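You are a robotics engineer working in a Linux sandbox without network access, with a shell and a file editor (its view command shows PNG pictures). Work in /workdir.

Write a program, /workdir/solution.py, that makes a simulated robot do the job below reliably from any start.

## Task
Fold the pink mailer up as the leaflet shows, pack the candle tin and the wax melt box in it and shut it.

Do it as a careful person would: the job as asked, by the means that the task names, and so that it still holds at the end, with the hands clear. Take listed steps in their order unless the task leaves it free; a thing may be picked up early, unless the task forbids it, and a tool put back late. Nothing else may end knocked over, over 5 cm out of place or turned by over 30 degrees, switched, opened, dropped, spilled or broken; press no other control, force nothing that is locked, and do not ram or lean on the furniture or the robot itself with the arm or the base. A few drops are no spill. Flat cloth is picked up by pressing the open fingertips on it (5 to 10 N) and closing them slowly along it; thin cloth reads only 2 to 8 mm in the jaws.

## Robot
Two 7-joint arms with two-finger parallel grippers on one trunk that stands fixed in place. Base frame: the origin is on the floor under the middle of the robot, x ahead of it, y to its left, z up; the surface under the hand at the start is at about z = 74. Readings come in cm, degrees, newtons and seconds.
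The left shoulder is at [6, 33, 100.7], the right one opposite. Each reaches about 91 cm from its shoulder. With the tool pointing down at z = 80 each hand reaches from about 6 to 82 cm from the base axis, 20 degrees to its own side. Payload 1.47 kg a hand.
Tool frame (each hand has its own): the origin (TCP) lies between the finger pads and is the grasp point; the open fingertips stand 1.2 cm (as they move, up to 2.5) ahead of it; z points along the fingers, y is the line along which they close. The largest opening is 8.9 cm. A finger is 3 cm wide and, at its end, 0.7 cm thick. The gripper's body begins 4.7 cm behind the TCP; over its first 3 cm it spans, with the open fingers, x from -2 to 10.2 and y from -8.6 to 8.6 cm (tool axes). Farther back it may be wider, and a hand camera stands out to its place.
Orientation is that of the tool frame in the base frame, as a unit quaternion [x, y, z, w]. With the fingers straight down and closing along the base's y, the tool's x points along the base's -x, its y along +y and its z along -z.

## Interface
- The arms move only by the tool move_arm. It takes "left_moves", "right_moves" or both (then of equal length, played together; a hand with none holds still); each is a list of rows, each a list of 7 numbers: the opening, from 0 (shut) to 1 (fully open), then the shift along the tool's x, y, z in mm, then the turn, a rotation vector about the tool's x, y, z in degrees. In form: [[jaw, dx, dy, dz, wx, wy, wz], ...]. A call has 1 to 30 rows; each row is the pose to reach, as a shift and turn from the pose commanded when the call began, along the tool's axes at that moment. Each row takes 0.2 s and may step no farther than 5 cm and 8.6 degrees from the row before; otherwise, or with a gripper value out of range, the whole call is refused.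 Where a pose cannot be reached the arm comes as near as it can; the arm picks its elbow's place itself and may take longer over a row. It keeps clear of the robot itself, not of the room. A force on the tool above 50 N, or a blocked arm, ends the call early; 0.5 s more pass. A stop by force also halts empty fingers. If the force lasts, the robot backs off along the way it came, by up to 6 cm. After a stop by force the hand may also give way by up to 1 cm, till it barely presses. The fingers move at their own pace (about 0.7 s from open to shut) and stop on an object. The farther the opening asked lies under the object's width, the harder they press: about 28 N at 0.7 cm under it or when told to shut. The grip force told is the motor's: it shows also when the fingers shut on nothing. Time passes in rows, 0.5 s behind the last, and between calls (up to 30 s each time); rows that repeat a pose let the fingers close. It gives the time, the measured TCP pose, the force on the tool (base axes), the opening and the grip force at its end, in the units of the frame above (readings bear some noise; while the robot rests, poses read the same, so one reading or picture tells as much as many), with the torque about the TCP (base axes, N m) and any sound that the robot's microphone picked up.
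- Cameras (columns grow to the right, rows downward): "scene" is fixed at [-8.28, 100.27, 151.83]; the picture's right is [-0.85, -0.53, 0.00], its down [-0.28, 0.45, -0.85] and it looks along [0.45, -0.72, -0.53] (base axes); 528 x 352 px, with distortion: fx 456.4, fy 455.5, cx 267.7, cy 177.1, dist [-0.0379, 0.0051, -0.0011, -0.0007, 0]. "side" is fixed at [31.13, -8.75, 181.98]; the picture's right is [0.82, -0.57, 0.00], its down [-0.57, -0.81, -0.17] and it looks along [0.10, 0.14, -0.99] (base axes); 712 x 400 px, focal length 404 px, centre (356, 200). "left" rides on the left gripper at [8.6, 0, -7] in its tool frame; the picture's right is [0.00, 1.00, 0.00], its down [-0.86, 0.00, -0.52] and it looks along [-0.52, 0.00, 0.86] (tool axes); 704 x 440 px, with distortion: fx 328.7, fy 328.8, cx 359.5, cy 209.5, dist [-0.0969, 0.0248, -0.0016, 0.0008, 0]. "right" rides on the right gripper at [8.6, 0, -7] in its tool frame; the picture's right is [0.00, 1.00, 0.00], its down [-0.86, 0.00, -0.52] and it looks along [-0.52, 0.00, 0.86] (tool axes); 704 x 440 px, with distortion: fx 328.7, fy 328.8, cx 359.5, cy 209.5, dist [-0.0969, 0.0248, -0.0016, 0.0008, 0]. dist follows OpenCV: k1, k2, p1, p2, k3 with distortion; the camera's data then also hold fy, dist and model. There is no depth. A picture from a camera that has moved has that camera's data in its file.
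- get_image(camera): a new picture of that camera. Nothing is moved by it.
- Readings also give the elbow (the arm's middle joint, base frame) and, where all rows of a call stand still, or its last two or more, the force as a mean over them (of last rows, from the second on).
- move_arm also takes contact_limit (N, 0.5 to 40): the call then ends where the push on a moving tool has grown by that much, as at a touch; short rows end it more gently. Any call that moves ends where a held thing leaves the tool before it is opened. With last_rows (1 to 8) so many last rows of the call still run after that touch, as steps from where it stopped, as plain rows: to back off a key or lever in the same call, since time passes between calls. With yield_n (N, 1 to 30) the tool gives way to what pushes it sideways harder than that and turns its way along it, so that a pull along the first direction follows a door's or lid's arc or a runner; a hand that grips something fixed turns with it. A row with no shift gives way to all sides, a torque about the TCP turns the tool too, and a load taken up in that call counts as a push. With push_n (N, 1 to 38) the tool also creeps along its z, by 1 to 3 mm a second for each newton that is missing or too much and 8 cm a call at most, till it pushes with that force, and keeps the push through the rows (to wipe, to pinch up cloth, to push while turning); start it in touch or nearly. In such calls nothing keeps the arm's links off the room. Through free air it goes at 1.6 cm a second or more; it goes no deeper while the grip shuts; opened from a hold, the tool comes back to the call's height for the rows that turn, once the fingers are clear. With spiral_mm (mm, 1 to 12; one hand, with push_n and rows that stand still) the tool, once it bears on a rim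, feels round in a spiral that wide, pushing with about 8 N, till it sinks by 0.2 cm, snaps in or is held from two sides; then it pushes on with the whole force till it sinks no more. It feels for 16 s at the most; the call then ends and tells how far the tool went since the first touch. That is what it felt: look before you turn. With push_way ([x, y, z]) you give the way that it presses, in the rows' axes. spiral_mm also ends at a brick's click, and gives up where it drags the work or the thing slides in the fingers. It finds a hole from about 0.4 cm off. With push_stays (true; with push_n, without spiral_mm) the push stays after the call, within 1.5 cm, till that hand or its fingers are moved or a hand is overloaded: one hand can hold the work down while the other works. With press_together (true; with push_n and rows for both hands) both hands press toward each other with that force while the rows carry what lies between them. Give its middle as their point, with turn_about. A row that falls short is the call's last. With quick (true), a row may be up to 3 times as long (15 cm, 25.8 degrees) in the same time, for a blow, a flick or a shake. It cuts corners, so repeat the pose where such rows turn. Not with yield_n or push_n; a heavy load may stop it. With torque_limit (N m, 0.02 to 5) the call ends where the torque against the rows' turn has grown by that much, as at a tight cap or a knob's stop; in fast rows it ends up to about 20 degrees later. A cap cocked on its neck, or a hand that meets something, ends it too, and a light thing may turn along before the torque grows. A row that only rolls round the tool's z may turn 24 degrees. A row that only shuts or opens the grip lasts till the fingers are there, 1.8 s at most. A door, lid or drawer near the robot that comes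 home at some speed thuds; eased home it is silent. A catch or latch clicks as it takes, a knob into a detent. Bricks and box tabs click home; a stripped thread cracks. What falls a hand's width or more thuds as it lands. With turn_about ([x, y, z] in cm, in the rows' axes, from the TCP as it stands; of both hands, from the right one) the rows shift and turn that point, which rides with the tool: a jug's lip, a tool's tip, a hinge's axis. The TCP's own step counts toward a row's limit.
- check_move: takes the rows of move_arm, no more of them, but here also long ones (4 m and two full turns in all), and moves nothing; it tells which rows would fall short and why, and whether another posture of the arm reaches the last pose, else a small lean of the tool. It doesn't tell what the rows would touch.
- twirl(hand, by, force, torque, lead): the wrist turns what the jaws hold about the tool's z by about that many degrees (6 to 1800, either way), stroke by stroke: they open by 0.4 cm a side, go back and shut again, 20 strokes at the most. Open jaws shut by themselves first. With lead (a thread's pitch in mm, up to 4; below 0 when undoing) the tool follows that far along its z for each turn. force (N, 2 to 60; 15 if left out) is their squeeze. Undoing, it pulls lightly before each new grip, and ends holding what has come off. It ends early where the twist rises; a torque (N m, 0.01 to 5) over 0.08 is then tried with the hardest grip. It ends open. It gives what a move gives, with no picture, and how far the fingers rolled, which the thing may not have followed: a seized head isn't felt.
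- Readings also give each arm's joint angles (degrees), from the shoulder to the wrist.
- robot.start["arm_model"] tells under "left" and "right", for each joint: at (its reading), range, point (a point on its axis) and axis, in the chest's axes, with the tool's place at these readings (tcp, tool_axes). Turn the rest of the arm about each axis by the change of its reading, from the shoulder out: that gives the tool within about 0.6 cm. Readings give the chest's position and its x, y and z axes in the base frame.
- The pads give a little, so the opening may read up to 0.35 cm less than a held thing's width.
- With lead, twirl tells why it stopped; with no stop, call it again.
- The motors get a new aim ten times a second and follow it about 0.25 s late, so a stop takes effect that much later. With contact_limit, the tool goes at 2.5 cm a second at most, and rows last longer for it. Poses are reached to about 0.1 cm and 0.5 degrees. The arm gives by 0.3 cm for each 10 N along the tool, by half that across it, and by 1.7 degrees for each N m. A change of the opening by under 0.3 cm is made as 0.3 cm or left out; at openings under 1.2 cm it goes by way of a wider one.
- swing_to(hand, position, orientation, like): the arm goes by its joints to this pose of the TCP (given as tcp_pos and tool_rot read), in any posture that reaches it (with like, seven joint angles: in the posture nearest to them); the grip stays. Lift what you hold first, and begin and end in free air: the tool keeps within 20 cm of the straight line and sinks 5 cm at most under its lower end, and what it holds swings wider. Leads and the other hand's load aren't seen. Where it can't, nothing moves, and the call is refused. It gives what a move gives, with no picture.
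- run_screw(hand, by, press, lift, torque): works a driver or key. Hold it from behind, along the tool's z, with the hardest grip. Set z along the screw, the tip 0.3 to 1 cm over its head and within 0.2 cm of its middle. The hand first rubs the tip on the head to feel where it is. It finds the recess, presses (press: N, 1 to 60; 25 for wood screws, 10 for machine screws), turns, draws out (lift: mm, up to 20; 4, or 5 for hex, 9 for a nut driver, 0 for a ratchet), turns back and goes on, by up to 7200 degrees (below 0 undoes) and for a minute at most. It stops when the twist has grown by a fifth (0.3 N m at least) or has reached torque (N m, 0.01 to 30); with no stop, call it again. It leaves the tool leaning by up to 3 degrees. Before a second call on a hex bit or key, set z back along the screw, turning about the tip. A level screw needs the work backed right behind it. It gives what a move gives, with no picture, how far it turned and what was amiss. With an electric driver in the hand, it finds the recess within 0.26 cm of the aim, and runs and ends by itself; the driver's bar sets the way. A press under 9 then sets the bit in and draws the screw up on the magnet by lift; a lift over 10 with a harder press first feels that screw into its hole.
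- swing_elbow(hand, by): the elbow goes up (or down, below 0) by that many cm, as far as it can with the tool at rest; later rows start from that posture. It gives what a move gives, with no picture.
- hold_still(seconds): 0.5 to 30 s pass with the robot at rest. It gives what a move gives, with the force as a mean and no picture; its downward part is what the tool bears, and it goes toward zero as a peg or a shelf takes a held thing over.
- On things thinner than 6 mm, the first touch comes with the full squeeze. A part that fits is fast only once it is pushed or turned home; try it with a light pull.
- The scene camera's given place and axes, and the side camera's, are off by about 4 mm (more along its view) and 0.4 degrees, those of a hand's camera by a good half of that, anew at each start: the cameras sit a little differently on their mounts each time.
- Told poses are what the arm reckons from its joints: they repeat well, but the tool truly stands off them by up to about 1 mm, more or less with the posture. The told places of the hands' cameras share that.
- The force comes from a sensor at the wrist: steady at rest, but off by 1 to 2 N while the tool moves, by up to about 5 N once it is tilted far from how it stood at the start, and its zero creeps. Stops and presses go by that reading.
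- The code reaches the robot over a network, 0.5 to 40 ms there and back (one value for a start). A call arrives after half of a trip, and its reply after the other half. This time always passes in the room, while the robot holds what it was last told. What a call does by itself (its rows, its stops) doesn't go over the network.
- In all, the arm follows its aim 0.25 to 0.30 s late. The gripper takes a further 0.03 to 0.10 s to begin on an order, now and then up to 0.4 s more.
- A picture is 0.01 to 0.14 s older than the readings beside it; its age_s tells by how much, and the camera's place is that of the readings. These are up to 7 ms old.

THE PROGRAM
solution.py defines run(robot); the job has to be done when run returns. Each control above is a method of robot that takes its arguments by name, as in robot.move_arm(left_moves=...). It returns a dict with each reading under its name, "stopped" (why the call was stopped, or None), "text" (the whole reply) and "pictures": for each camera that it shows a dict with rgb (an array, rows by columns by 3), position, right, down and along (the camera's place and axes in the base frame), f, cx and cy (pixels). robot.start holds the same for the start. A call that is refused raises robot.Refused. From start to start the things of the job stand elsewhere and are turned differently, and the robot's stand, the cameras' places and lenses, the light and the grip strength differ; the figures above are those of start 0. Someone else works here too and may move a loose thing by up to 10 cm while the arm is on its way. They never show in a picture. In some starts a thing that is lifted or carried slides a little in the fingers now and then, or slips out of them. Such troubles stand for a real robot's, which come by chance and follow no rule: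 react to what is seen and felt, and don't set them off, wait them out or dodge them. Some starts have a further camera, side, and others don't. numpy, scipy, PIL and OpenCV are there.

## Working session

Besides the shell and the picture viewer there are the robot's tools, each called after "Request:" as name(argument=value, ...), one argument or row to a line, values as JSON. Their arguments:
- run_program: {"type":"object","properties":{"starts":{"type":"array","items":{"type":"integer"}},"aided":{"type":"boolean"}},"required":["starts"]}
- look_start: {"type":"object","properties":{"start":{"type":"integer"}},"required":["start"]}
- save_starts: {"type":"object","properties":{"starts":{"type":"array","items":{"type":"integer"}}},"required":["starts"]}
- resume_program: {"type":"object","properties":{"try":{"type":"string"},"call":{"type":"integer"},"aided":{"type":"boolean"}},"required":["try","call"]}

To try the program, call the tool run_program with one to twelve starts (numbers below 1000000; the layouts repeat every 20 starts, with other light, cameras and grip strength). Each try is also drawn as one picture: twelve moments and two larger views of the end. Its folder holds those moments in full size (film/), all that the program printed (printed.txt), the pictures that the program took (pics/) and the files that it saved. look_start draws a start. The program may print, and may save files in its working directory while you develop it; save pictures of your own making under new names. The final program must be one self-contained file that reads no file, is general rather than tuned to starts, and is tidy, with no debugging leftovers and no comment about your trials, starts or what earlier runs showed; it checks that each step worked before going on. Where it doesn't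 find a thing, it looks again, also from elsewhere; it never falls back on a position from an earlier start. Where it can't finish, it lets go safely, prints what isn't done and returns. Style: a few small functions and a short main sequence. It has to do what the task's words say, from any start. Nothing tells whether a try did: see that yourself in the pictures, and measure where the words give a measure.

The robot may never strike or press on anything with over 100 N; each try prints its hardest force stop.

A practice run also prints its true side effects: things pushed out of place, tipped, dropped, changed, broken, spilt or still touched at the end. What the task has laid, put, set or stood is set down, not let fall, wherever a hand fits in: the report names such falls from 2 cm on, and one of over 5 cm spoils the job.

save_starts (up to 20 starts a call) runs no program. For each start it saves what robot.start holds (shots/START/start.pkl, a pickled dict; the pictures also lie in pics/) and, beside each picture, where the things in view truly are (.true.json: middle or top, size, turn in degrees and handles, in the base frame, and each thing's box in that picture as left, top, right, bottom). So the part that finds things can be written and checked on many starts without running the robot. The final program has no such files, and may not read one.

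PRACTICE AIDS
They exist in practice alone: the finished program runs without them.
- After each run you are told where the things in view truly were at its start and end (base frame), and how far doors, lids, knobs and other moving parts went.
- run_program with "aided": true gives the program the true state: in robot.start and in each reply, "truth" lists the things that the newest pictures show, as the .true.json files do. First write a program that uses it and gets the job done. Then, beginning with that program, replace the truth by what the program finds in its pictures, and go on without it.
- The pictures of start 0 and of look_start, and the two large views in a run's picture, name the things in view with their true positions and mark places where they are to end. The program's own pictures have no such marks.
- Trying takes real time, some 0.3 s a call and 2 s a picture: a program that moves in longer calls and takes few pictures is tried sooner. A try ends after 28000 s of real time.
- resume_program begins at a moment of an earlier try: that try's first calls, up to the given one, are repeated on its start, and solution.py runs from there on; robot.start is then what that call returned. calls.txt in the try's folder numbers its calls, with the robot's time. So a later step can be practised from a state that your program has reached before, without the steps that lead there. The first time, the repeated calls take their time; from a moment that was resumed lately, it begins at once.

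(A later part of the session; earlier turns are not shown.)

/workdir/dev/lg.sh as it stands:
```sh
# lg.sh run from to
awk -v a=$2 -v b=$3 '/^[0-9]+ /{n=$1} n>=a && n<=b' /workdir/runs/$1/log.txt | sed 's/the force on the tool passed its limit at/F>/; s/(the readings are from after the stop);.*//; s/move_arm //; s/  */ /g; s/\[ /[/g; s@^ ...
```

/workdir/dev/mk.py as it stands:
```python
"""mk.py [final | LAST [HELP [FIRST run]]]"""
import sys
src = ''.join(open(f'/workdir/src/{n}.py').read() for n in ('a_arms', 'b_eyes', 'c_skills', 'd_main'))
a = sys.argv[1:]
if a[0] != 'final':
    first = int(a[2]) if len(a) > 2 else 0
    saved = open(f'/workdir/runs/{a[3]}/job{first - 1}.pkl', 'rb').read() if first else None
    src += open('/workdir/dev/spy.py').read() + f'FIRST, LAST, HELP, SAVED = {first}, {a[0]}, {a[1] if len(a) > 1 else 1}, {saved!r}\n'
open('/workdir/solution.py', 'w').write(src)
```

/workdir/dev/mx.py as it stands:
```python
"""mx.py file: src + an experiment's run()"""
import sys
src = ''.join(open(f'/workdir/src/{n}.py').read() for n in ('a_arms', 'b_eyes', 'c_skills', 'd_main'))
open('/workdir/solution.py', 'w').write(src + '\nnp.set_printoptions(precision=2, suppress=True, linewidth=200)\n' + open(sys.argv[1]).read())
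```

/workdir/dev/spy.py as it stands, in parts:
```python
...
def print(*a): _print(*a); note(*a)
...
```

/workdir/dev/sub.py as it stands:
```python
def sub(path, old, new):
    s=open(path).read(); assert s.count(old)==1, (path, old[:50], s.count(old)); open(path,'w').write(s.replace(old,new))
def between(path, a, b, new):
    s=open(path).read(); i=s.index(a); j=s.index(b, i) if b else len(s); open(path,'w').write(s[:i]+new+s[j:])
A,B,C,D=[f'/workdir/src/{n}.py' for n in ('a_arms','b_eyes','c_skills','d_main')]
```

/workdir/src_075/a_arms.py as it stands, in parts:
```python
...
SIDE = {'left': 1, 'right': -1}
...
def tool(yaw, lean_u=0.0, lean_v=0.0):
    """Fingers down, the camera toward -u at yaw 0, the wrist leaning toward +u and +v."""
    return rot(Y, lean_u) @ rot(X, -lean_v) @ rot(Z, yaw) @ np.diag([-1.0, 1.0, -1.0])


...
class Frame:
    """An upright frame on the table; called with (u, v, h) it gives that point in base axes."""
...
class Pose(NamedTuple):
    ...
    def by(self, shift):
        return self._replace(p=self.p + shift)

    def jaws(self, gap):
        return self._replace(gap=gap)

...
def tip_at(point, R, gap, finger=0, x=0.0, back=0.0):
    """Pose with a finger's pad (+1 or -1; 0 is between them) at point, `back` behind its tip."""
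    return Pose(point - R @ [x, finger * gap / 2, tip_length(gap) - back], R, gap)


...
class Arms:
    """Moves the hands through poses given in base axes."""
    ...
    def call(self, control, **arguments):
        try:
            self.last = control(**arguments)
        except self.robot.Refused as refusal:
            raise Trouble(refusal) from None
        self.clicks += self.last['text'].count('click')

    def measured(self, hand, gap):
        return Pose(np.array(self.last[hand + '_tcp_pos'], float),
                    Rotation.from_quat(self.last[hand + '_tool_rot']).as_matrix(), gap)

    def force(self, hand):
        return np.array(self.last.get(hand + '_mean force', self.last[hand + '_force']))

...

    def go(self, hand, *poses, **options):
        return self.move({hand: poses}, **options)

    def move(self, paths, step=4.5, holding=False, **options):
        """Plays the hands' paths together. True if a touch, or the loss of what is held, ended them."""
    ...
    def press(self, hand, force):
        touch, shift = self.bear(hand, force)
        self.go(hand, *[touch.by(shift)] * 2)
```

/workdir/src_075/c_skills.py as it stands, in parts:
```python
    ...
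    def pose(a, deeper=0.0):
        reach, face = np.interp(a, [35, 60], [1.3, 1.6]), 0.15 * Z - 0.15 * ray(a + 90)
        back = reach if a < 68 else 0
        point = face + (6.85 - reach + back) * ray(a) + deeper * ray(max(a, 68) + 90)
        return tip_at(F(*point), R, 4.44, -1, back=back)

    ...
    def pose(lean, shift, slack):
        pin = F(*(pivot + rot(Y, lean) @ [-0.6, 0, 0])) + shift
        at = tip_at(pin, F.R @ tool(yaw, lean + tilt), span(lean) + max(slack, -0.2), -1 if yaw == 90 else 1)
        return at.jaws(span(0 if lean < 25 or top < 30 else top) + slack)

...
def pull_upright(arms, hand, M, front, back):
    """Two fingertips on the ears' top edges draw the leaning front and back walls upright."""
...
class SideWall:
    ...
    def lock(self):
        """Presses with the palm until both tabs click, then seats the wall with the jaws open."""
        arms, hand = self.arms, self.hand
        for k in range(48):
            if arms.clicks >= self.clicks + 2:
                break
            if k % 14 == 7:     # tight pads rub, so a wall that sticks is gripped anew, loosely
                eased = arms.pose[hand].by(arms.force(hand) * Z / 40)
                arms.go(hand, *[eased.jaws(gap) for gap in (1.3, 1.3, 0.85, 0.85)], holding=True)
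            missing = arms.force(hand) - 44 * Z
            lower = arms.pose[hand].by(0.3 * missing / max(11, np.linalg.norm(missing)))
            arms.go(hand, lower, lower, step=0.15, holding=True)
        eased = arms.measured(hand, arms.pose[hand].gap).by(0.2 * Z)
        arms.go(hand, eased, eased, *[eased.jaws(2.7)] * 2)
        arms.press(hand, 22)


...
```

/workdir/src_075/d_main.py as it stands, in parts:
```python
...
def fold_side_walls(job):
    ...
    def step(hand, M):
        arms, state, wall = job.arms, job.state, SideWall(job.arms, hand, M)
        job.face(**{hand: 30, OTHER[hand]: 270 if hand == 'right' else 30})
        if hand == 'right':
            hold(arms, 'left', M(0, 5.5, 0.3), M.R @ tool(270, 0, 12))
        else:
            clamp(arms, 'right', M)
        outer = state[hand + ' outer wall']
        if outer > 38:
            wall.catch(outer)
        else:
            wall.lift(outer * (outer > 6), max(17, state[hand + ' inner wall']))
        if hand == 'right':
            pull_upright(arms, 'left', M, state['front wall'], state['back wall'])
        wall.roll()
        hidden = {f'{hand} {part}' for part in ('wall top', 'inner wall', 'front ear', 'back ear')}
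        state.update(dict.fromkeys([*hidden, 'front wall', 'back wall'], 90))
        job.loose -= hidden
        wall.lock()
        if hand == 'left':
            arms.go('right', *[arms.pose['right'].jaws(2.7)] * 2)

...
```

```bash
cd /workdir && python3 - <<'E'
exec(open('dev/sub.py').read())
sub(A, '''    def go(self, hand, *poses, **options):
''', '''    def lower_elbow(self, hand, by):
        self.call(self.robot.swing_elbow, hand=hand, by=-by)
        self.pose[hand] = self.measured(hand, self.pose[hand].gap)

    def go(self, hand, *poses, **options):
''')
sub(D, '''            pull_upright(arms, 'left', M, state['front wall'], state['back wall'])
''', '''            pull_upright(arms, 'left', M, state['front wall'], state['back wall'])
        else:
            arms.lower_elbow('left', 6)     # with the elbow up, this arm would press in a singular posture and jerk
''')
sub(C, "arms.press(hand, 22)", "arms.press(hand, 27)")
E
python3 dev/mk.py 6 0
```

```text
(no output)
```

Request:
run_program(
  starts=[110,115],
  aided=true,
)

```text
start 110: the program ran to its end; ended at 531 s after 217 calls; force stops 0; side effects: none; picture: runs/078_start110/film.png
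truly, at the start (base frame, cm): pink mailer middle [44.6, 2.2, 74.1], turned -94.0 degrees; candle tin middle [60.6, -27.4, 75.3], turned 86.0 degrees; pink mailer inside top [45.0, 2.1, 74.3], turned -94.0 degrees; wax melt box middle [62.7, -16.9, 75.0], turned -20.0 degrees; pink mailer left outer wall middle [45.5, 14.9, 74.1], turned to -0.0 degrees (shut 90.0, open 0.0); pink mailer left wall top middle [45.8, 18.7, 74.1], turned to 0.0 degrees (shut 90.0, open 0.0); pink mailer left back ear middle [54.3, 13.0, 74.1], turned to 0.0 degrees (shut 90.0, open 0.0); pink mailer left front ear middle [36.5, 14.3, 74.1], turned to -0.0 degrees (shut 90.0, open 0.0); pink mailer back wall middle [53.7, 1.5, 74.1], turned to -0.0 degrees (shut 90.0, open 0.0); pink mailer front wall middle [35.5, 2.8, 74.1], turned to 0.0 degrees (shut 90.0, open 0.0); pink mailer left inner wall middle [46.0, 22.4, 74.1], turned to 0.0 degrees (shut 90.0, open 0.0); pink mailer left lid wing middle [63.3, 11.6, 74.1], turned to 0.0 degrees (shut 90.0, open 0.0); pink mailer lid middle [62.6, 0.9, 74.1], turned to -0.0 degrees (shut 90.0, open 0.0); pink mailer right outer wall middle [43.7, -10.6, 74.1], turned to -0.0 degrees (shut 90.0, open 0.0); pink mailer right back ear middle [52.7, -10.0, 74.1], turned to 0.0 degrees (shut 90.0, open 0.0); pink mailer right front ear middle [34.8, -8.7, 74.1], turned to -0.0 degrees (shut 90.0, open 0.0)
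truly, at the end (base frame, cm): pink mailer middle [41.3, 12.2, 74.1], turned -90.0 degrees; candle tin middle [60.6, -27.4, 75.3], turned 86.0 degrees; pink mailer inside top [41.7, 12.2, 74.3], turned -90.0 degrees; wax melt box middle [62.7, -16.9, 75.0], turned -20.0 degrees; pink mailer left lid wing middle [47.3, 22.9, 86.5], turned to -1.4 degrees (shut 90.0, open 0.0); pink mailer right lid wing middle [47.0, 1.4, 86.5], turned to 0.3 degrees (shut 90.0, open 0.0); pink mailer tuck flap middle [47.2, 12.1, 95.1], turned to 3.0 degrees (shut 90.0, open 0.0); pink mailer left wall top middle [41.3, 21.2, 81.1], turned to 84.7 degrees (shut 90.0, open 0.0); pink mailer right wall top middle [41.2, 3.2, 81.1], turned to 86.5 degrees (shut 90.0, open 0.0); pink mailer left outer wall middle [41.3, 21.5, 77.6], turned to 89.6 degrees (shut 90.0, open 0.0); pink mailer right outer wall middle [41.2, 2.8, 77.6], turned to 89.6 degrees (shut 90.0, open 0.0); pink mailer left inner wall middle [41.3, 20.8, 77.7], turned to 94.7 degrees (shut 90.0, open 0.0); pink mailer right inner wall middle [41.2, 3.5, 77.7], turned to 92.9 degrees (shut 90.0, open 0.0); pink mailer right front ear middle [38.1, 3.2, 77.4], turned to 89.5 degrees (shut 90.0, open 0.0); pink mailer left front ear middle [38.2, 21.2, 77.4], turned to 89.5 degrees (shut 90.0, open 0.0); pink mailer lid middle [47.1, 12.1, 86.5], turned to -0.6 degrees (shut 90.0, open 0.0)
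truly, parts that move: pink mailer left outer wall turns from 90 (shut) to 0 (open) degrees: -0 at the start, -0.1 to 90.4 on the way, 89.6 at the end; pink mailer left wall top turns from 90 (shut) to 0 (open) degrees: 0 at the start, -0.8 to 85.9 on the way, 84.7 at the end; pink mailer left back ear turns from 90 (shut) to 0 (open) degrees: 0 at the start, -1.3 to 148.1 on the way, 90 at the end; pink mailer left front ear turns from 90 (shut) to 0 (open) degrees: -0 at the start, -5 to 151.8 on the way, 89.5 at the end; pink mailer back wall turns from 90 (shut) to 0 (open) degrees: -0 at the start, -0 to 136.1 on the way, 88.5 at the end; pink mailer front wall turns from 90 (shut) to 0 (open) degrees: 0 at the start, 0 to 137.4 on the way, 90.5 at the end; pink mailer left inner wall turns from 90 (shut) to 0 (open) degrees: 0 at the start, 0 to 120.8 on the way, 94.7 at the end; pink mailer left lid wing turns from 90 (shut) to 0 (open) degrees: 0 at the start, -2.5 to 0.2 on the way, -1.4 at the end
The mailer is folded, packed and shut.

start 115: the program ran to its end; ended at 589 s after 241 calls; force stops 1, the hardest at 50 N; side effects: none; picture: runs/078_start115/film.png
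truly, at the start (base frame, cm): pink mailer middle [53.4, 21.4, 74.1], turned -86.0 degrees; candle tin middle [53.7, -14.2, 75.3], turned -74.0 degrees; pink mailer inside top [53.8, 21.4, 74.3], turned -86.0 degrees; wax melt box middle [66.3, -24.4, 75.0], turned 98.0 degrees; pink mailer left outer wall middle [52.4, 34.2, 74.1], turned to -0.0 degrees (shut 90.0, open 0.0); pink mailer left back ear middle [61.5, 33.6, 74.1], turned to 0.0 degrees (shut 90.0, open 0.0); pink mailer left wall top middle [52.2, 37.9, 74.1], turned to 0.0 degrees (shut 90.0, open 0.0); pink mailer left inner wall middle [51.9, 41.7, 74.1], turned to 0.0 degrees (shut 90.0, open 0.0); red pillar candle middle [50.9, -39.0, 77.5], turned 90.0 degrees; pink mailer left front ear middle [43.6, 32.2, 74.1], turned to -0.0 degrees (shut 90.0, open 0.0); pink mailer back wall middle [62.5, 22.1, 74.1], turned to -0.0 degrees (shut 90.0, open 0.0); pink mailer left lid wing middle [70.6, 33.5, 74.1], turned to 0.0 degrees (shut 90.0, open 0.0); pink mailer front wall middle [44.4, 20.7, 74.1], turned to 0.0 degrees (shut 90.0, open 0.0); pink mailer lid middle [71.4, 22.8, 74.1], turned to -0.0 degrees (shut 90.0, open 0.0); grooved post middle [50.2, -49.0, 80.8], turned -90.0 degrees; grooved post middle [54.7, -49.0, 80.8], turned -90.0 degrees
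truly, at the end (base frame, cm): pink mailer middle [46.3, 12.0, 74.1], turned -90.0 degrees; candle tin middle [65.5, -12.0, 75.3], turned -28.0 degrees; pink mailer inside top [46.7, 12.0, 74.3], turned -90.0 degrees; wax melt box middle [66.3, -24.4, 75.0], turned 98.0 degrees; pink mailer left lid wing middle [52.2, 22.7, 86.5], turned to -1.4 degrees (shut 90.0, open 0.0); pink mailer right lid wing middle [52.2, 1.2, 86.5], turned to 0.2 degrees (shut 90.0, open 0.0); pink mailer right wall top middle [46.3, 2.9, 81.1], turned to 83.4 degrees (shut 90.0, open 0.0); pink mailer left wall top middle [46.3, 21.0, 81.1], turned to 86.5 degrees (shut 90.0, open 0.0); pink mailer tuck flap middle [52.3, 12.0, 95.1], turned to 2.6 degrees (shut 90.0, open 0.0); pink mailer right outer wall middle [46.3, 2.6, 77.6], turned to 89.6 degrees (shut 90.0, open 0.0); pink mailer left outer wall middle [46.2, 21.3, 77.6], turned to 89.6 degrees (shut 90.0, open 0.0); pink mailer right inner wall middle [46.3, 3.3, 77.7], turned to 96.0 degrees (shut 90.0, open 0.0); pink mailer right front ear middle [43.2, 2.9, 77.5], turned to 89.5 degrees (shut 90.0, open 0.0); pink mailer left inner wall middle [46.3, 20.6, 77.7], turned to 92.9 degrees (shut 90.0, open 0.0); pink mailer left front ear middle [43.1, 21.0, 77.5], turned to 89.5 degrees (shut 90.0, open 0.0); pink mailer lid middle [52.2, 12.0, 86.5], turned to -0.9 degrees (shut 90.0, open 0.0)
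truly, parts that move: pink mailer left outer wall turns from 90 (shut) to 0 (open) degrees: -0 at the start, -0.1 to 90.4 on the way, 89.6 at the end; pink mailer left back ear turns from 90 (shut) to 0 (open) degrees: 0 at the start, -1.3 to 147.5 on the way, 90 at the end; pink mailer left wall top turns from 90 (shut) to 0 (open) degrees: 0 at the start, -0.6 to 87.7 on the way, 86.5 at the end; pink mailer left inner wall turns from 90 (shut) to 0 (open) degrees: 0 at the start, 0 to 121 on the way, 92.9 at the end; pink mailer left front ear turns from 90 (shut) to 0 (open) degrees: -0 at the start, -2.8 to 150.9 on the way, 89.5 at the end; pink mailer back wall turns from 90 (shut) to 0 (open) degrees: -0 at the start, -0.2 to 136 on the way, 88.5 at the end; pink mailer left lid wing turns from 90 (shut) to 0 (open) degrees: 0 at the start, -2.5 to 0.1 on the way, -1.4 at the end; pink mailer front wall turns from 90 (shut) to 0 (open) degrees: 0 at the start, 0 to 136 on the way, 90.2 at the end
Setback: stopped in row 15 (left hand): the force on the tool passed its limit at 50 N (the readings are from after the stop); the commanded pose is now the measured one
The mailer is folded, packed and shut.
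```

```bash
cd /workdir && for r in runs/078_start110 runs/078_start115; do n=$(grep -m1 "swing_elbow" $r/log.txt | cut -d' ' -f1); sh dev/lg.sh ${r#runs/} $((n-1)) $((n+14)) | grep -v "^ r" | paste -sd' ' | sed 's/ \([0-9][0-9]* [a-z_]*\/\)/\n\1/g' | cut -c1-170; done
```

```text
199 fold_side_walls/lift t=500.4   l p=[42.18 20.14 82.32] F=[-0.1 0.4 1.1] o=4.19 g=0.9 q=[99 -44 -89 146 -47 43 -134] 200 swing_elbow fold_side_walls/lower_elbow t=501.
201 fold_side_walls/roll t=504.8   l p=[41.31 21.15 79.39] F=[-2. 0.8 12.3] o=0.91 g=8.9 q=[99 -42 -88 156 -95 43 -93]
202 fold_side_walls/lock t=506.0   l p=[41.31 21.14 79.34] F=[-3.9 2.2 18.7] o=0.91 g=18.0 q=[99 -42 -88 156 -96 43 -92]
203 fold_side_walls/lock t=507.1   l p=[41.32 21.14 79.32] F=[-4.4 2.8 25.6] o=0.91 g=18.0 q=[99 -42 -88 156 -96 42 -92]
204 fold_side_walls/lock t=508.2   l p=[41.33 21.13 79.1 ] F=[-2.7 1.3 26.7] o=0.91 g=19.1 q=[100 -42 -89 156 -97 42 -91]
205 fold_side_walls/lock t=509.9   l p=[41.15 21.19 78.2 ] F=[-0.4 -1.7 11.6] o=0.91 g=4.6 q=[102 -42 -92 156 -99 42 -90]
206 fold_side_walls/lock t=511.1   l p=[41.16 21.16 78.05] F=[-2.5 0.4 15.7] o=0.96 g=5.8 q=[102 -42 -92 156 -99 42 -90]
207 fold_side_walls/lock t=512.2 heard: click, click  l p=[41.16 21.16 77.96] F=[-2.1 1.1 22.2] o=0.96 g=5.9 q=[103 -42 -93 156 -98 42 -90] [207] lock heard: click, click
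208 fold_side_walls/lock t=513.7   l p=[41.13 21.25 78.05] F=[0.06 0.29 0.21] o=2.72 g=0.1 q=[102 -42 -92 156 -98 42 -91]
209 bear/feel t=514.8 stopped in row 3 (left hand): touch  l p=[41.07 21.14 78.06] F=[-0.9 0.8 1.4] o=2.72 g=0.1 q=[102 -42 -92 156 -98 42 -90]
210 press/bear t=515.9   l p=[41.05 21.03 77.91] F=[-4.4 0.35 15.69] o=2.72 g=0.1 q=[103 -42 -93 156 -98 42 -91]
211 lock/press t=516.9   l p=[41.04 20.99 77.81] F=[1.6 0.4 22.7] o=2.72 g=0.2 q=[103 -42 -93 156 -97 41 -91] 212 fold_side_walls t=518.0   l p=[41.03 21. 77.81] F=[1.33 
213 look/withdraw t=521.3   l p=[39.93 32.22 99.97] F=[-0.07 0.48 0.04] o=8.88 g=0.1 q=[73 -61 -56 134 -37 84 -115]
214 face/swing t=525.8   l p=[39.81 32.18 100.02] F=[0.1 0.2 0.1] o=8.88 g=0.0 q=[-7 -26 0 137 13 71 78]
222 fold_side_walls/lift t=557.0   l p=[46.82 20.05 82.31] F=[-0.2 -0.3 1.3] o=4.11 g=0.3 q=[108 -44 -97 137 -44 44 -137] 223 swing_elbow fold_side_walls/lower_elbow t=55
224 fold_side_walls/roll t=561.5   l p=[46.06 20.87 79.61] F=[-3.7 2.3 16. ] o=0.92 g=12.2 q=[109 -40 -96 148 -93 41 -95]
225 fold_side_walls/lock t=562.6   l p=[46.14 20.86 79.31] F=[-3. 1.9 16.5] o=0.92 g=12.5 q=[110 -40 -97 148 -94 41 -94]
226 fold_side_walls/lock t=563.8   l p=[46.14 20.87 79.1 ] F=[-1.1 1.2 16.8] o=0.92 g=12.4 q=[110 -41 -97 148 -94 41 -94]
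227 fold_side_walls/lock t=565.0   l p=[46.17 20.85 78.77] F=[-0.9 0.7 16.7] o=0.92 g=12.2 q=[111 -41 -98 147 -95 41 -93]
228 fold_side_walls/lock t=566.1   l p=[46.18 20.86 78.53] F=[-1.2 0.8 16.9] o=0.92 g=12.6 q=[111 -41 -99 147 -96 41 -93]
229 fold_side_walls/lock t=567.3   l p=[46.17 20.86 78.31] F=[-0.5 -0.7 17.5] o=0.92 g=13.4 q=[112 -41 -100 147 -97 41 -92]
230 fold_side_walls/lock t=568.4   l p=[46.17 20.87 78.17] F=[-2.3 0.8 24.4] o=0.92 g=12.7 q=[112 -41 -100 147 -97 41 -92]
231 fold_side_walls/lock t=569.6 heard: click, click  l p=[46.15 20.85 78.01] F=[-2.9 1.6 28.2] o=0.95 g=13.4 q=[113 -41 -100 147 -97 41 -92] [231] lock heard: click, cli
232 fold_side_walls/lock t=571.2   l p=[46.17 20.85 78.15] F=[-0.18 -0.59 -0.11] o=2.69 g=0.1 q=[112 -42 -100 147 -97 42 -92]
233 bear/feel t=572.4 stopped in row 3 (left hand): touch  l p=[46.18 20.83 78.11] F=[0.1 -0.8 0. ] o=2.69 g=0.1 q=[112 -42 -100 147 -96 42 -93]
234 press/bear t=573.5   l p=[46.17 20.72 77.97] F=[-2.42 0.14 13.52] o=2.69 g=0.1 q=[113 -42 -100 147 -96 42 -93]
235 lock/press t=574.5   l p=[46.12 20.7 77.83] F=[-0.8 0.5 24.6] o=2.69 g=0.0 q=[113 -42 -100 146 -96 42 -94] 236 fold_side_walls t=575.9   l p=[46.12 20.69 77.83] F=[-0
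237 look/withdraw t=579.4   l p=[44.41 31.93 99.95] F=[-0.73 0.01 -0.05] o=8.87 g=0.0 q=[80 -56 -62 127 -38 81 -116]
```

```bash
cd /workdir && n=$(grep -m1 "passed its limit" runs/078_start115/notes.txt | sed 's/\[\([0-9]*\)\].*/\1/'); sh dev/lg.sh 078_start115 $((n-5)) $((n+1)) | grep -v "^ r"; grep -l "passed its limit" runs/0[5-7]*/notes.txt | while read f; do grep "passed its limit" $f | grep -v Setback | sed "s@^@${f:5:13} @; s/the force on the tool passed its limit at//; s/(the read.*//"; done; ls -d runs/0[5-7]*/notes.txt | wc -l
```

```text
32 face/swing t=58.9 
[34] (53.4,21.4,4.2) e(-0.0,0.1,0.3)
[34] == 1 done t=59 
35 fold_front_wall/drag t=61.7 
 l p=[52.52 33.02 77.19] F=[-0.2 -0.2 0. ] o=0.0 g=22.4 q=[-6 18 6 130 -4 32 93]
36 fold_front_wall/drag t=62.9 
 l p=[52.53 33.02 76.72] F=[-2.1 0.02 4.06] o=0.0 g=21.9 q=[-6 19 6 130 -4 31 93]
37 fold_front_wall/drag t=66.3 stopped in row 15 (left hand): F> 50 N 
 l p=[50.39 22.96 76.74] F=[-0.9 -1.6 2.4] o=0.0 g=21.8 q=[4 18 8 132 -4 31 106]
[37] drag stopped in row 15 (left hand): F> 50 N 
[37] Setback: stopped in row 15 (left hand): F> 50 N 
38 fold_front_wall/let_go t=67.4 
 l p=[50.48 23.02 77.22] F=[-0.38 -0.26 -0.1 ] o=1.5 g=0.1 q=[4 17 8 132 -4 32 105]
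055_start15/n [30] drag stopped in row 13 (left hand):  50 N 
055_start15/n [154] bend_ear stopped in row 11 (right hand):  50 N 
055_start15/n [307] tow stopped in row 7 (right hand):  50 N 
055_start17/n [228] lock stopped in row 5 (left hand):  51 N 
055_start17/n [228] While pressing the left wall: stopped in row 5 (left hand):  51 N 
055_start17/n [229] lock stopped in row 4 (left hand):  51 N 
055_start17/n [229] While pressing the left wall: stopped in row 4 (left hand):  51 N 
055_start17/n [309] tow stopped in row 8 (right hand):  50 N 
055_start3/no [316] tow stopped in row 7 (right hand):  50 N 
055_start3/no [323] tow stopped in row 7 (right hand):  50 N 
055_start3/no [348] tow stopped in row 8 (right hand):  50 N 
056_start0/no [160] bend_ear stopped in row 13 (right hand):  50 N 
056_start0/no [206] lock heard: click, click | stopped in row 6 (left hand):  50 N 
056_start1/no [221] lock heard: click, click | stopped in row 8 (left hand):  59 N 
056_start10/n [182] lift stopped in row 11 (right hand):  50 N 
056_start10/n [215] lock heard: click, click | stopped in row 12 (left hand):  64 N 
056_start2/no [177] bend_ear stopped in row 13 (right hand):  50 N 
056_start2/no [228] lock heard: click, click | stopped in row 6 (left hand):  50 N 
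056_start5/no [211] lock heard: click, click | stopped in row 8 (left hand):  64 N 
056_start7/no [197] lock heard: click, click | stopped in row 12 (left hand):  55 N 
064_start1/no [217] lock heard: click, click | stopped in row 6 (left hand):  67 N 
064_start11/n [242] lock heard: click, click | stopped in row 5 (left hand):  61 N 
064_start13/n [87] prise stopped in row 6 (left hand):  50 N 
064_start13/n [258] lock heard: click, click | stopped in row 4 (left hand):  59 N 
064_start14/n [236] lock heard: click, click | stopped in row 6 (left hand):  60 N 
064_start16/n [219] lock heard: click, click | stopped in row 5 (left hand):  74 N 
064_start18/n [229] lock heard: click, click | stopped in row 6 (left hand):  61 N 
064_start3/no [235] lock heard: click, click | stopped in row 6 (left hand):  73 N 
070_start41/n [88] prise stopped in row 6 (left hand):  50 N 
070_start75/n [37] drag stopped in row 8 (left hand):  50 N 
072_start101/ [253] push stopped in row 3 (left hand):  58 N 
074_start101/ [188] bend_ear stopped in row 18 (right hand):  50 N 
078_start115/ [37] drag stopped in row 15 (left hand):  50 N 
58
```

```bash
cd /workdir && sed -i 's/arms.press(hand, 27)/arms.press(hand, 30)/' src/c_skills.py && cat > dev/x9.py <<'E'
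def run(robot):
    arms = Arms(robot); out = open('o.txt', 'w', buffering=1)
    for h in SIDE: arms.pose[h] = arms.pose[h].jaws(0)
    arms.pressing = set(SIDE)
    M, goal = Frame(53.4, 21.5, 4.5), Frame(39.95 + 12.5 - 1.75, 12, 0)
    far = max(np.linalg.norm(goal(6, v) - M(6, v)) for v in (-12, 12))
    gain, u = min(1.3 + 0.3 / far, 14 / far), np.clip(50 - (M.x + goal.x) / 2, 0, 9)
    way = [Frame(*(np.array([M.x, M.y, M.yaw]) * (1 - t) + t * np.array([goal.x, goal.y, goal.yaw])))
           for t in np.linspace(0, gain, int(gain * far) + 3)]
    spots = {h: [tip_at(F(u, 11.5 * s), tool(270 * s), 0) for F in way] for h, s in SIDE.items()}
    for k in range(1, len(way), 3):
        try:
            arms.move({h: [q.by((arms.pose[h].p - q.p) * Z) for q in spots[h][k:k + 3]] for h in SIDE}, push_n=7)
        except Trouble as t: print(t, file=out)
        T = {t['name']: t for t in robot.get_image(camera='scene').get('truth', [])}
        print(k, *[f"{np.array(arms.last[h + '_tcp_pos'])} {arms.force(h)}" for h in SIDE], T.get('pink mailer', {}).get('centre'), file=out)
    robot.get_image(camera='left')
E
python3 dev/mx.py dev/x9.py
```

```text
(no output)
```

Request:
resume_program(
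  try="078_start115",
  call=36,
  aided=true,
)

```text
start 115: the program ran to its end; ended at 70 s after 13 calls; force stops 0; side effects: mailer is still touched; mailer right side is still touched; mailer right roll is still touched; mailer left side is still touched; picture: runs/079_start115/film.png
truly, at the start (base frame, cm): pink mailer middle [53.4, 21.4, 74.1], turned -86.0 degrees; candle tin middle [53.7, -14.2, 75.3], turned -74.0 degrees; pink mailer inside top [53.8, 21.4, 74.3], turned -86.0 degrees; wax melt box middle [66.3, -24.4, 75.0], turned 98.0 degrees; pink mailer left outer wall middle [52.4, 34.2, 74.1], turned to -0.0 degrees (shut 90.0, open 0.0); pink mailer left back ear middle [61.5, 33.6, 74.1], turned to 0.0 degrees (shut 90.0, open 0.0); pink mailer left wall top middle [52.2, 37.9, 74.1], turned to 0.0 degrees (shut 90.0, open 0.0); pink mailer left inner wall middle [51.9, 41.7, 74.1], turned to 0.0 degrees (shut 90.0, open 0.0); red pillar candle middle [50.9, -39.0, 77.5], turned 90.0 degrees; pink mailer left front ear middle [43.6, 32.2, 74.1], turned to -0.0 degrees (shut 90.0, open 0.0); pink mailer back wall middle [62.5, 22.1, 74.1], turned to -0.0 degrees (shut 90.0, open 0.0); pink mailer left lid wing middle [70.6, 33.5, 74.1], turned to 0.0 degrees (shut 90.0, open 0.0); pink mailer front wall middle [44.4, 20.7, 74.1], turned to 0.0 degrees (shut 90.0, open 0.0); pink mailer lid middle [71.4, 22.8, 74.1], turned to -0.0 degrees (shut 90.0, open 0.0); grooved post middle [50.2, -49.0, 80.8], turned -90.0 degrees; grooved post middle [54.7, -49.0, 80.8], turned -90.0 degrees
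truly, at the end (base frame, cm): pink mailer middle [51.6, 12.5, 74.2], turned -89.0 degrees; candle tin middle [65.5, -12.0, 75.3], turned -28.0 degrees; pink mailer inside top [52.0, 12.6, 74.3], turned -89.0 degrees; wax melt box middle [66.3, -24.4, 75.0], turned 98.0 degrees; pink mailer right wall top middle [52.0, -4.0, 74.1], turned to 0.1 degrees (shut 90.0, open 0.0); pink mailer right outer wall middle [51.9, -0.3, 74.1], turned to -0.0 degrees (shut 90.0, open 0.0); pink mailer left outer wall middle [51.3, 25.3, 74.2], turned to 0.0 degrees (shut 90.0, open 0.0); pink mailer right inner wall middle [52.1, -7.8, 74.2], turned to -0.0 degrees (shut 90.0, open 0.0); pink mailer right front ear middle [42.9, 0.8, 74.2], turned to 0.0 degrees (shut 90.0, open 0.0); pink mailer left front ear middle [42.4, 23.8, 74.2], turned to 0.1 degrees (shut 90.0, open 0.0); pink mailer left wall top middle [51.3, 29.1, 74.2], turned to 0.2 degrees (shut 90.0, open 0.0); pink mailer left back ear middle [60.3, 24.3, 74.2], turned to 0.1 degrees (shut 90.0, open 0.0); pink mailer front wall middle [42.6, 12.3, 74.2], turned to 0.1 degrees (shut 90.0, open 0.0); pink mailer right back ear middle [60.9, 1.2, 74.2], turned to 0.0 degrees (shut 90.0, open 0.0); pink mailer left inner wall middle [51.2, 32.8, 74.2], turned to -0.0 degrees (shut 90.0, open 0.0); pink mailer back wall middle [60.7, 12.8, 74.2], turned to -0.0 degrees (shut 90.0, open 0.0)
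truly, parts that move: pink mailer left outer wall turns from 90 (shut) to 0 (open) degrees: -0 at the start, -0 to -0 on the way, 0 at the end; pink mailer left back ear turns from 90 (shut) to 0 (open) degrees: 0 at the start, 0 to 0.1 on the way, 0.1 at the end; pink mailer left wall top turns from 90 (shut) to 0 (open) degrees: 0 at the start, 0 to 0.2 on the way, 0.2 at the end; pink mailer left inner wall turns from 90 (shut) to 0 (open) degrees: 0 at the start, 0 to 0 on the way, -0 at the end; pink mailer left front ear turns from 90 (shut) to 0 (open) degrees: -0 at the start, -0 to 0.1 on the way, 0.1 at the end; pink mailer back wall turns from 90 (shut) to 0 (open) degrees: -0 at the start, -0 to -0 on the way, -0 at the end; pink mailer left lid wing turns from 90 (shut) to 0 (open) degrees: 0 at the start, 0 to 0 on the way, 0 at the end; pink mailer front wall turns from 90 (shut) to 0 (open) degrees: 0 at the start, 0 to 0.1 on the way, 0.1 at the end
```

```bash
cd /workdir && cat runs/$(ls runs | tail -1)/o.txt | sed 's/  */ /g'
```

```text
1 [52.18 30.82 76.71] [-0.6 3.5 7.5] [53.55 7.9 76.72] [0.8 2.4 6.5] [53.2, 19.8, 74.1]
4 [51.39 28.21 76.72] [-1.3 3.1 7.9] [52.53 5.39 76.72] [1.2 2.7 6.5] [52.7, 18.0, 74.1]
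7 [51.12 25.9 76.72] [-1. 2.5 6.9] [51.66 3.05 76.72] [1. 3.3 6.9] [52.4, 16.5, 74.1]
10 [50.85 23.73 76.73] [0. 4. 8.9] [50.7 0.52 76.7 ] [1.1 2.6 6. ] [52.1, 14.8, 74.1]
13 [50.2 21.21 76.72] [-0.4 2.7 7.1] [49.87 -1.67 76.72] [1. 2.7 5.9] [51.7, 13.1, 74.1]
16 [50.08 20.5 76.72] [0.1 3.4 7. ] [49.55 -2.53 76.74] [0.9 3. 6.9] [51.6, 12.6, 74.2]
```

```bash
cd /workdir && ls && wc -l src/*.py && cat src/a_arms.py
```

```text
dev
pics
runs
shots
solution.py
src
src_055
src_065
src_070
src_075
start0
v
  238 src/a_arms.py
  273 src/b_eyes.py
  382 src/c_skills.py
  369 src/d_main.py
 1262 total
"""Folds the pink mailer, packs the candle tin and the wax melt box in it and shuts it.

Lengths are in cm, angles in degrees, forces in N. In the mailer's own frame u runs from the
front wall toward the lid, v to the left and h up. Card springs back, so every crease is bent
past its final angle. After each step the hand cameras measure the mailer anew.
"""
import re
from contextlib import suppress
from functools import partial
from typing import Callable, NamedTuple

import cv2
import numpy as np
from scipy.ndimage import map_coordinates
from scipy.optimize import least_squares
from scipy.spatial.transform import Rotation

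X, Y, Z = np.eye(3)
SIDE = {'left': 1, 'right': -1}
OTHER = {'left': 'right', 'right': 'left'}
TABLE = 74.0
OPEN = 8.88


class Trouble(Exception):
    """A step did not go as planned."""


# ---------------------------------------------------------------- geometry

def sin(angle):
    return np.sin(np.radians(angle))


def cos(angle):
    return np.cos(np.radians(angle))


def rot(axis, angle):
    return Rotation.from_rotvec(np.radians(angle) * np.asarray(axis, float)).as_matrix()


def turn_between(a, b):
    """Rotation vector from orientation a to b, in a's axes."""
    return np.degrees(Rotation.from_matrix(a.T @ b).as_rotvec())


def tool(yaw, lean_u=0.0, lean_v=0.0):
    """Fingers down, the camera toward -u at yaw 0, the wrist leaning toward +u and +v."""
    return rot(Y, lean_u) @ rot(X, -lean_v) @ rot(Z, yaw) @ np.diag([-1.0, 1.0, -1.0])


def ray(angle):
    """Direction of a flap that lay along -u and has been raised by angle."""
    return np.array([-cos(angle), 0, sin(angle)])


class Frame:
    """An upright frame on the table; called with (u, v, h) it gives that point in base axes."""

    def __init__(self, x, y, yaw):
        self.x, self.y, self.yaw = x, y, yaw
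        self.R = rot(Z, yaw)
        self.u, self.v = self.R @ X, self.R @ Y

    def __call__(self, u, v, h=0.0):
        return np.array([self.x, self.y, TABLE]) + self.R @ [u, v, h]

    def local(self, point):
        return (point - self(0, 0)) @ self.R

    def sub(self, u, v, yaw):
        return Frame(*self(u, v)[:2], self.yaw + yaw)


class Pose(NamedTuple):
    """A hand's TCP, its orientation and the gap between its jaws."""
    p: np.ndarray
    R: np.ndarray
    gap: float

    def by(self, shift):
        return self._replace(p=self.p + shift)

    def jaws(self, gap):
        return self._replace(gap=gap)

    def about(self, point, axis, angle):
        turn = rot(axis, angle)
        return Pose(point + turn @ (self.p - point), turn @ self.R, self.gap)


def tip_length(gap):
    return np.interp(gap, np.linspace(0, OPEN, 9), [2.44, 2.5, 2.51, 2.46, 2.36, 2.21, 2.0, 1.68, 1.22])


def tip_at(point, R, gap, finger=0, x=0.0, back=0.0):
    """Pose with a finger's pad (+1 or -1; 0 is between them) at point, `back` behind its tip."""
    return Pose(point - R @ [x, finger * gap / 2, tip_length(gap) - back], R, gap)


def tip_on(point, push, R, gap, finger=0, x=0.0):
    """Pose whose finger (0: either) just touches the plane through point that faces `push`."""
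    corners = np.array([(a, s * (gap / 2 + out), -back) for a in (-1.55, 1.55)
                        for s in ((finger,) if finger else (1, -1))
                        for out, back in ((0, 0), (0.7, 0), (1.3, 0.8))])
    middle = np.array([x, finger * (gap / 2 + 0.35), 0])
    ahead = ((corners - middle) @ R.T @ push).max()
    return Pose(point - R @ (middle + tip_length(gap) * Z) - ahead * push, R, gap)


# ---------------------------------------------------------------- arms

def rows_between(a, b, step):
    """How many rows the way from pose a to pose b needs. Short ways go slower, lest the hand overshoot."""
    way, turn = np.linalg.norm(b.p - a.p), np.linalg.norm(turn_between(a.R, b.R))
    return int(np.ceil(max(1, way / step, min(way / 2.2, 4), turn / 8.3) - 1e-6))


def blend(a, b, t):
    return Pose(a.p + t * (b.p - a.p), a.R @ rot(turn_between(a.R, b.R), t), a.gap + t * (b.gap - a.gap))


class Arms:
    """Moves the hands through poses given in base axes."""

    def __init__(self, robot):
        self.robot, self.last, self.pressing, self.clicks = robot, robot.start, set(), 0
        self.pose = {h: self.measured(h, self.opening(h)) for h in SIDE}

    def call(self, control, **arguments):
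        try:
            self.last = control(**arguments)
        except self.robot.Refused as refusal:
            raise Trouble(refusal) from None
        self.clicks += self.last['text'].count('click')

    def measured(self, hand, gap):
        return Pose(np.array(self.last[hand + '_tcp_pos'], float),
                    Rotation.from_quat(self.last[hand + '_tool_rot']).as_matrix(), gap)

    def force(self, hand):
        return np.array(self.last.get(hand + '_mean force', self.last[hand + '_force']))

    def moment(self, hand):
        return np.array(self.last[hand + '_moment'])

    def opening(self, hand):
        return self.last[hand + '_opening']

    def grip(self, hand):
        return self.last[hand + '_grasp_force']

    def joints(self, hand):
        return self.last[hand + '_joint angles']

    def wait(self, seconds):
        self.call(self.robot.hold_still, seconds=seconds)

    def picture(self, camera):
        return self.robot.get_image(camera=camera)['pictures'][camera]

    def swing(self, hand, goal, like):
        self.call(self.robot.swing_to, hand=hand, position=goal.p.tolist(), like=[float(q) for q in like],
                  orientation=Rotation.from_matrix(goal.R).as_quat().tolist())
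        self.pose[hand] = self.measured(hand, self.pose[hand].gap)

    def lower_elbow(self, hand, by):
        self.call(self.robot.swing_elbow, hand=hand, by=-by)
        self.pose[hand] = self.measured(hand, self.pose[hand].gap)

    def go(self, hand, *poses, **options):
        return self.move({hand: poses}, **options)

    def move(self, paths, step=4.5, holding=False, **options):
        """Plays the hands' paths together. True if a touch, or the loss of what is held, ended them."""
        rows = {h: [self.pose[h]] for h in paths}
        for goals in zip(*paths.values()):
            starts = [rows[h][-1] for h in paths]
            count = max(rows_between(a, b, step) for a, b in zip(starts, goals))
            for h, a, b in zip(paths, starts, goals):
                rows[h] += [blend(a, b, (k + 1) / count) for k in range(count)]
                rows[h] += [b] * 2 * (count > 3)        # the arm needs a moment to settle after a long way
        rows = {h: poses[1:] for h, poses in rows.items()}
        while any(rows.values()):
            why = self.send({h: poses[:30] for h, poses in rows.items()}, options)
            if 'held thing' in why and not holding:
                done = int(re.search(r'row (\d+)', self.last['text']).group(1)) - 1
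                return self.move({h: poses[done:] for h, poses in rows.items()}, step, **options)
            if 'held thing' in why or 'as was asked' in why:
                return True
            if why:
                raise Trouble(why)
            rows = {h: poses[30:] for h, poses in rows.items()}
        return False

    def send(self, rows, options):
        """One call of move_arm; keeps track of the poses that the robot now holds."""
        moves = {h + '_moves': [[float(np.clip(q.gap / OPEN, 0, 1)),
                                 *(10 * (q.p - self.pose[h].p) @ self.pose[h].R).tolist(),
                                 *turn_between(self.pose[h].R, q.R).tolist()] for q in poses]
                 for h, poses in rows.items()}
        self.call(self.robot.move_arm, **moves, **options)
        why = self.last['stopped'] or ''
        for h in SIDE if why else rows:
            asked = rows[h][-1] if h in rows else self.pose[h]
            got, load = self.measured(h, asked.gap), np.linalg.norm(self.force(h))
            off, skew = np.linalg.norm(got.p - asked.p), np.linalg.norm(turn_between(asked.R, got.R))
            crept = 'push_n' in options or h in self.pressing
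            self.pose[h] = got if why or crept or (load < 2.5 and (off > 0.15 or skew > 0.7)) else asked
            if 'push_n' in options:
                self.pressing.add(h)
            elif load < 2.5 or why:
                self.pressing.discard(h)
            if not (why or crept) and (off > 1 + 0.1 * load or skew > 4):
                why = f'the {h} hand fell short'
        return why

    def feel(self, hand, shift, force=4):
        """Moves slowly until the hand touches something. True if it did."""
        return self.go(hand, self.pose[hand].by(shift), step=0.2, contact_limit=force)

    def bear(self, hand, force, reach=2.0):
        """Lowers the hand onto what is under it. Gives the touch pose and the shift that presses with force."""
        if not self.feel(hand, -reach * Z, 5):
            raise Trouble(f'nothing under the {hand} hand')
        touch, before = self.pose[hand], self.force(hand)[2]
        self.go(hand, *[touch.by(-0.6 * Z)] * 3)
        f = self.force(hand)
        depth = 0.6 + (force - f[2]) / np.clip((f[2] - before) / 0.6, 10, 30)
        aside = f * [1, 1, 0] / max(f[2], 5) * force / 16
        return touch, aside * min(1, 0.5 / (np.linalg.norm(aside) + 1e-9)) - depth * Z

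    def press(self, hand, force):
        touch, shift = self.bear(hand, force)
        self.go(hand, *[touch.by(shift)] * 2)
```

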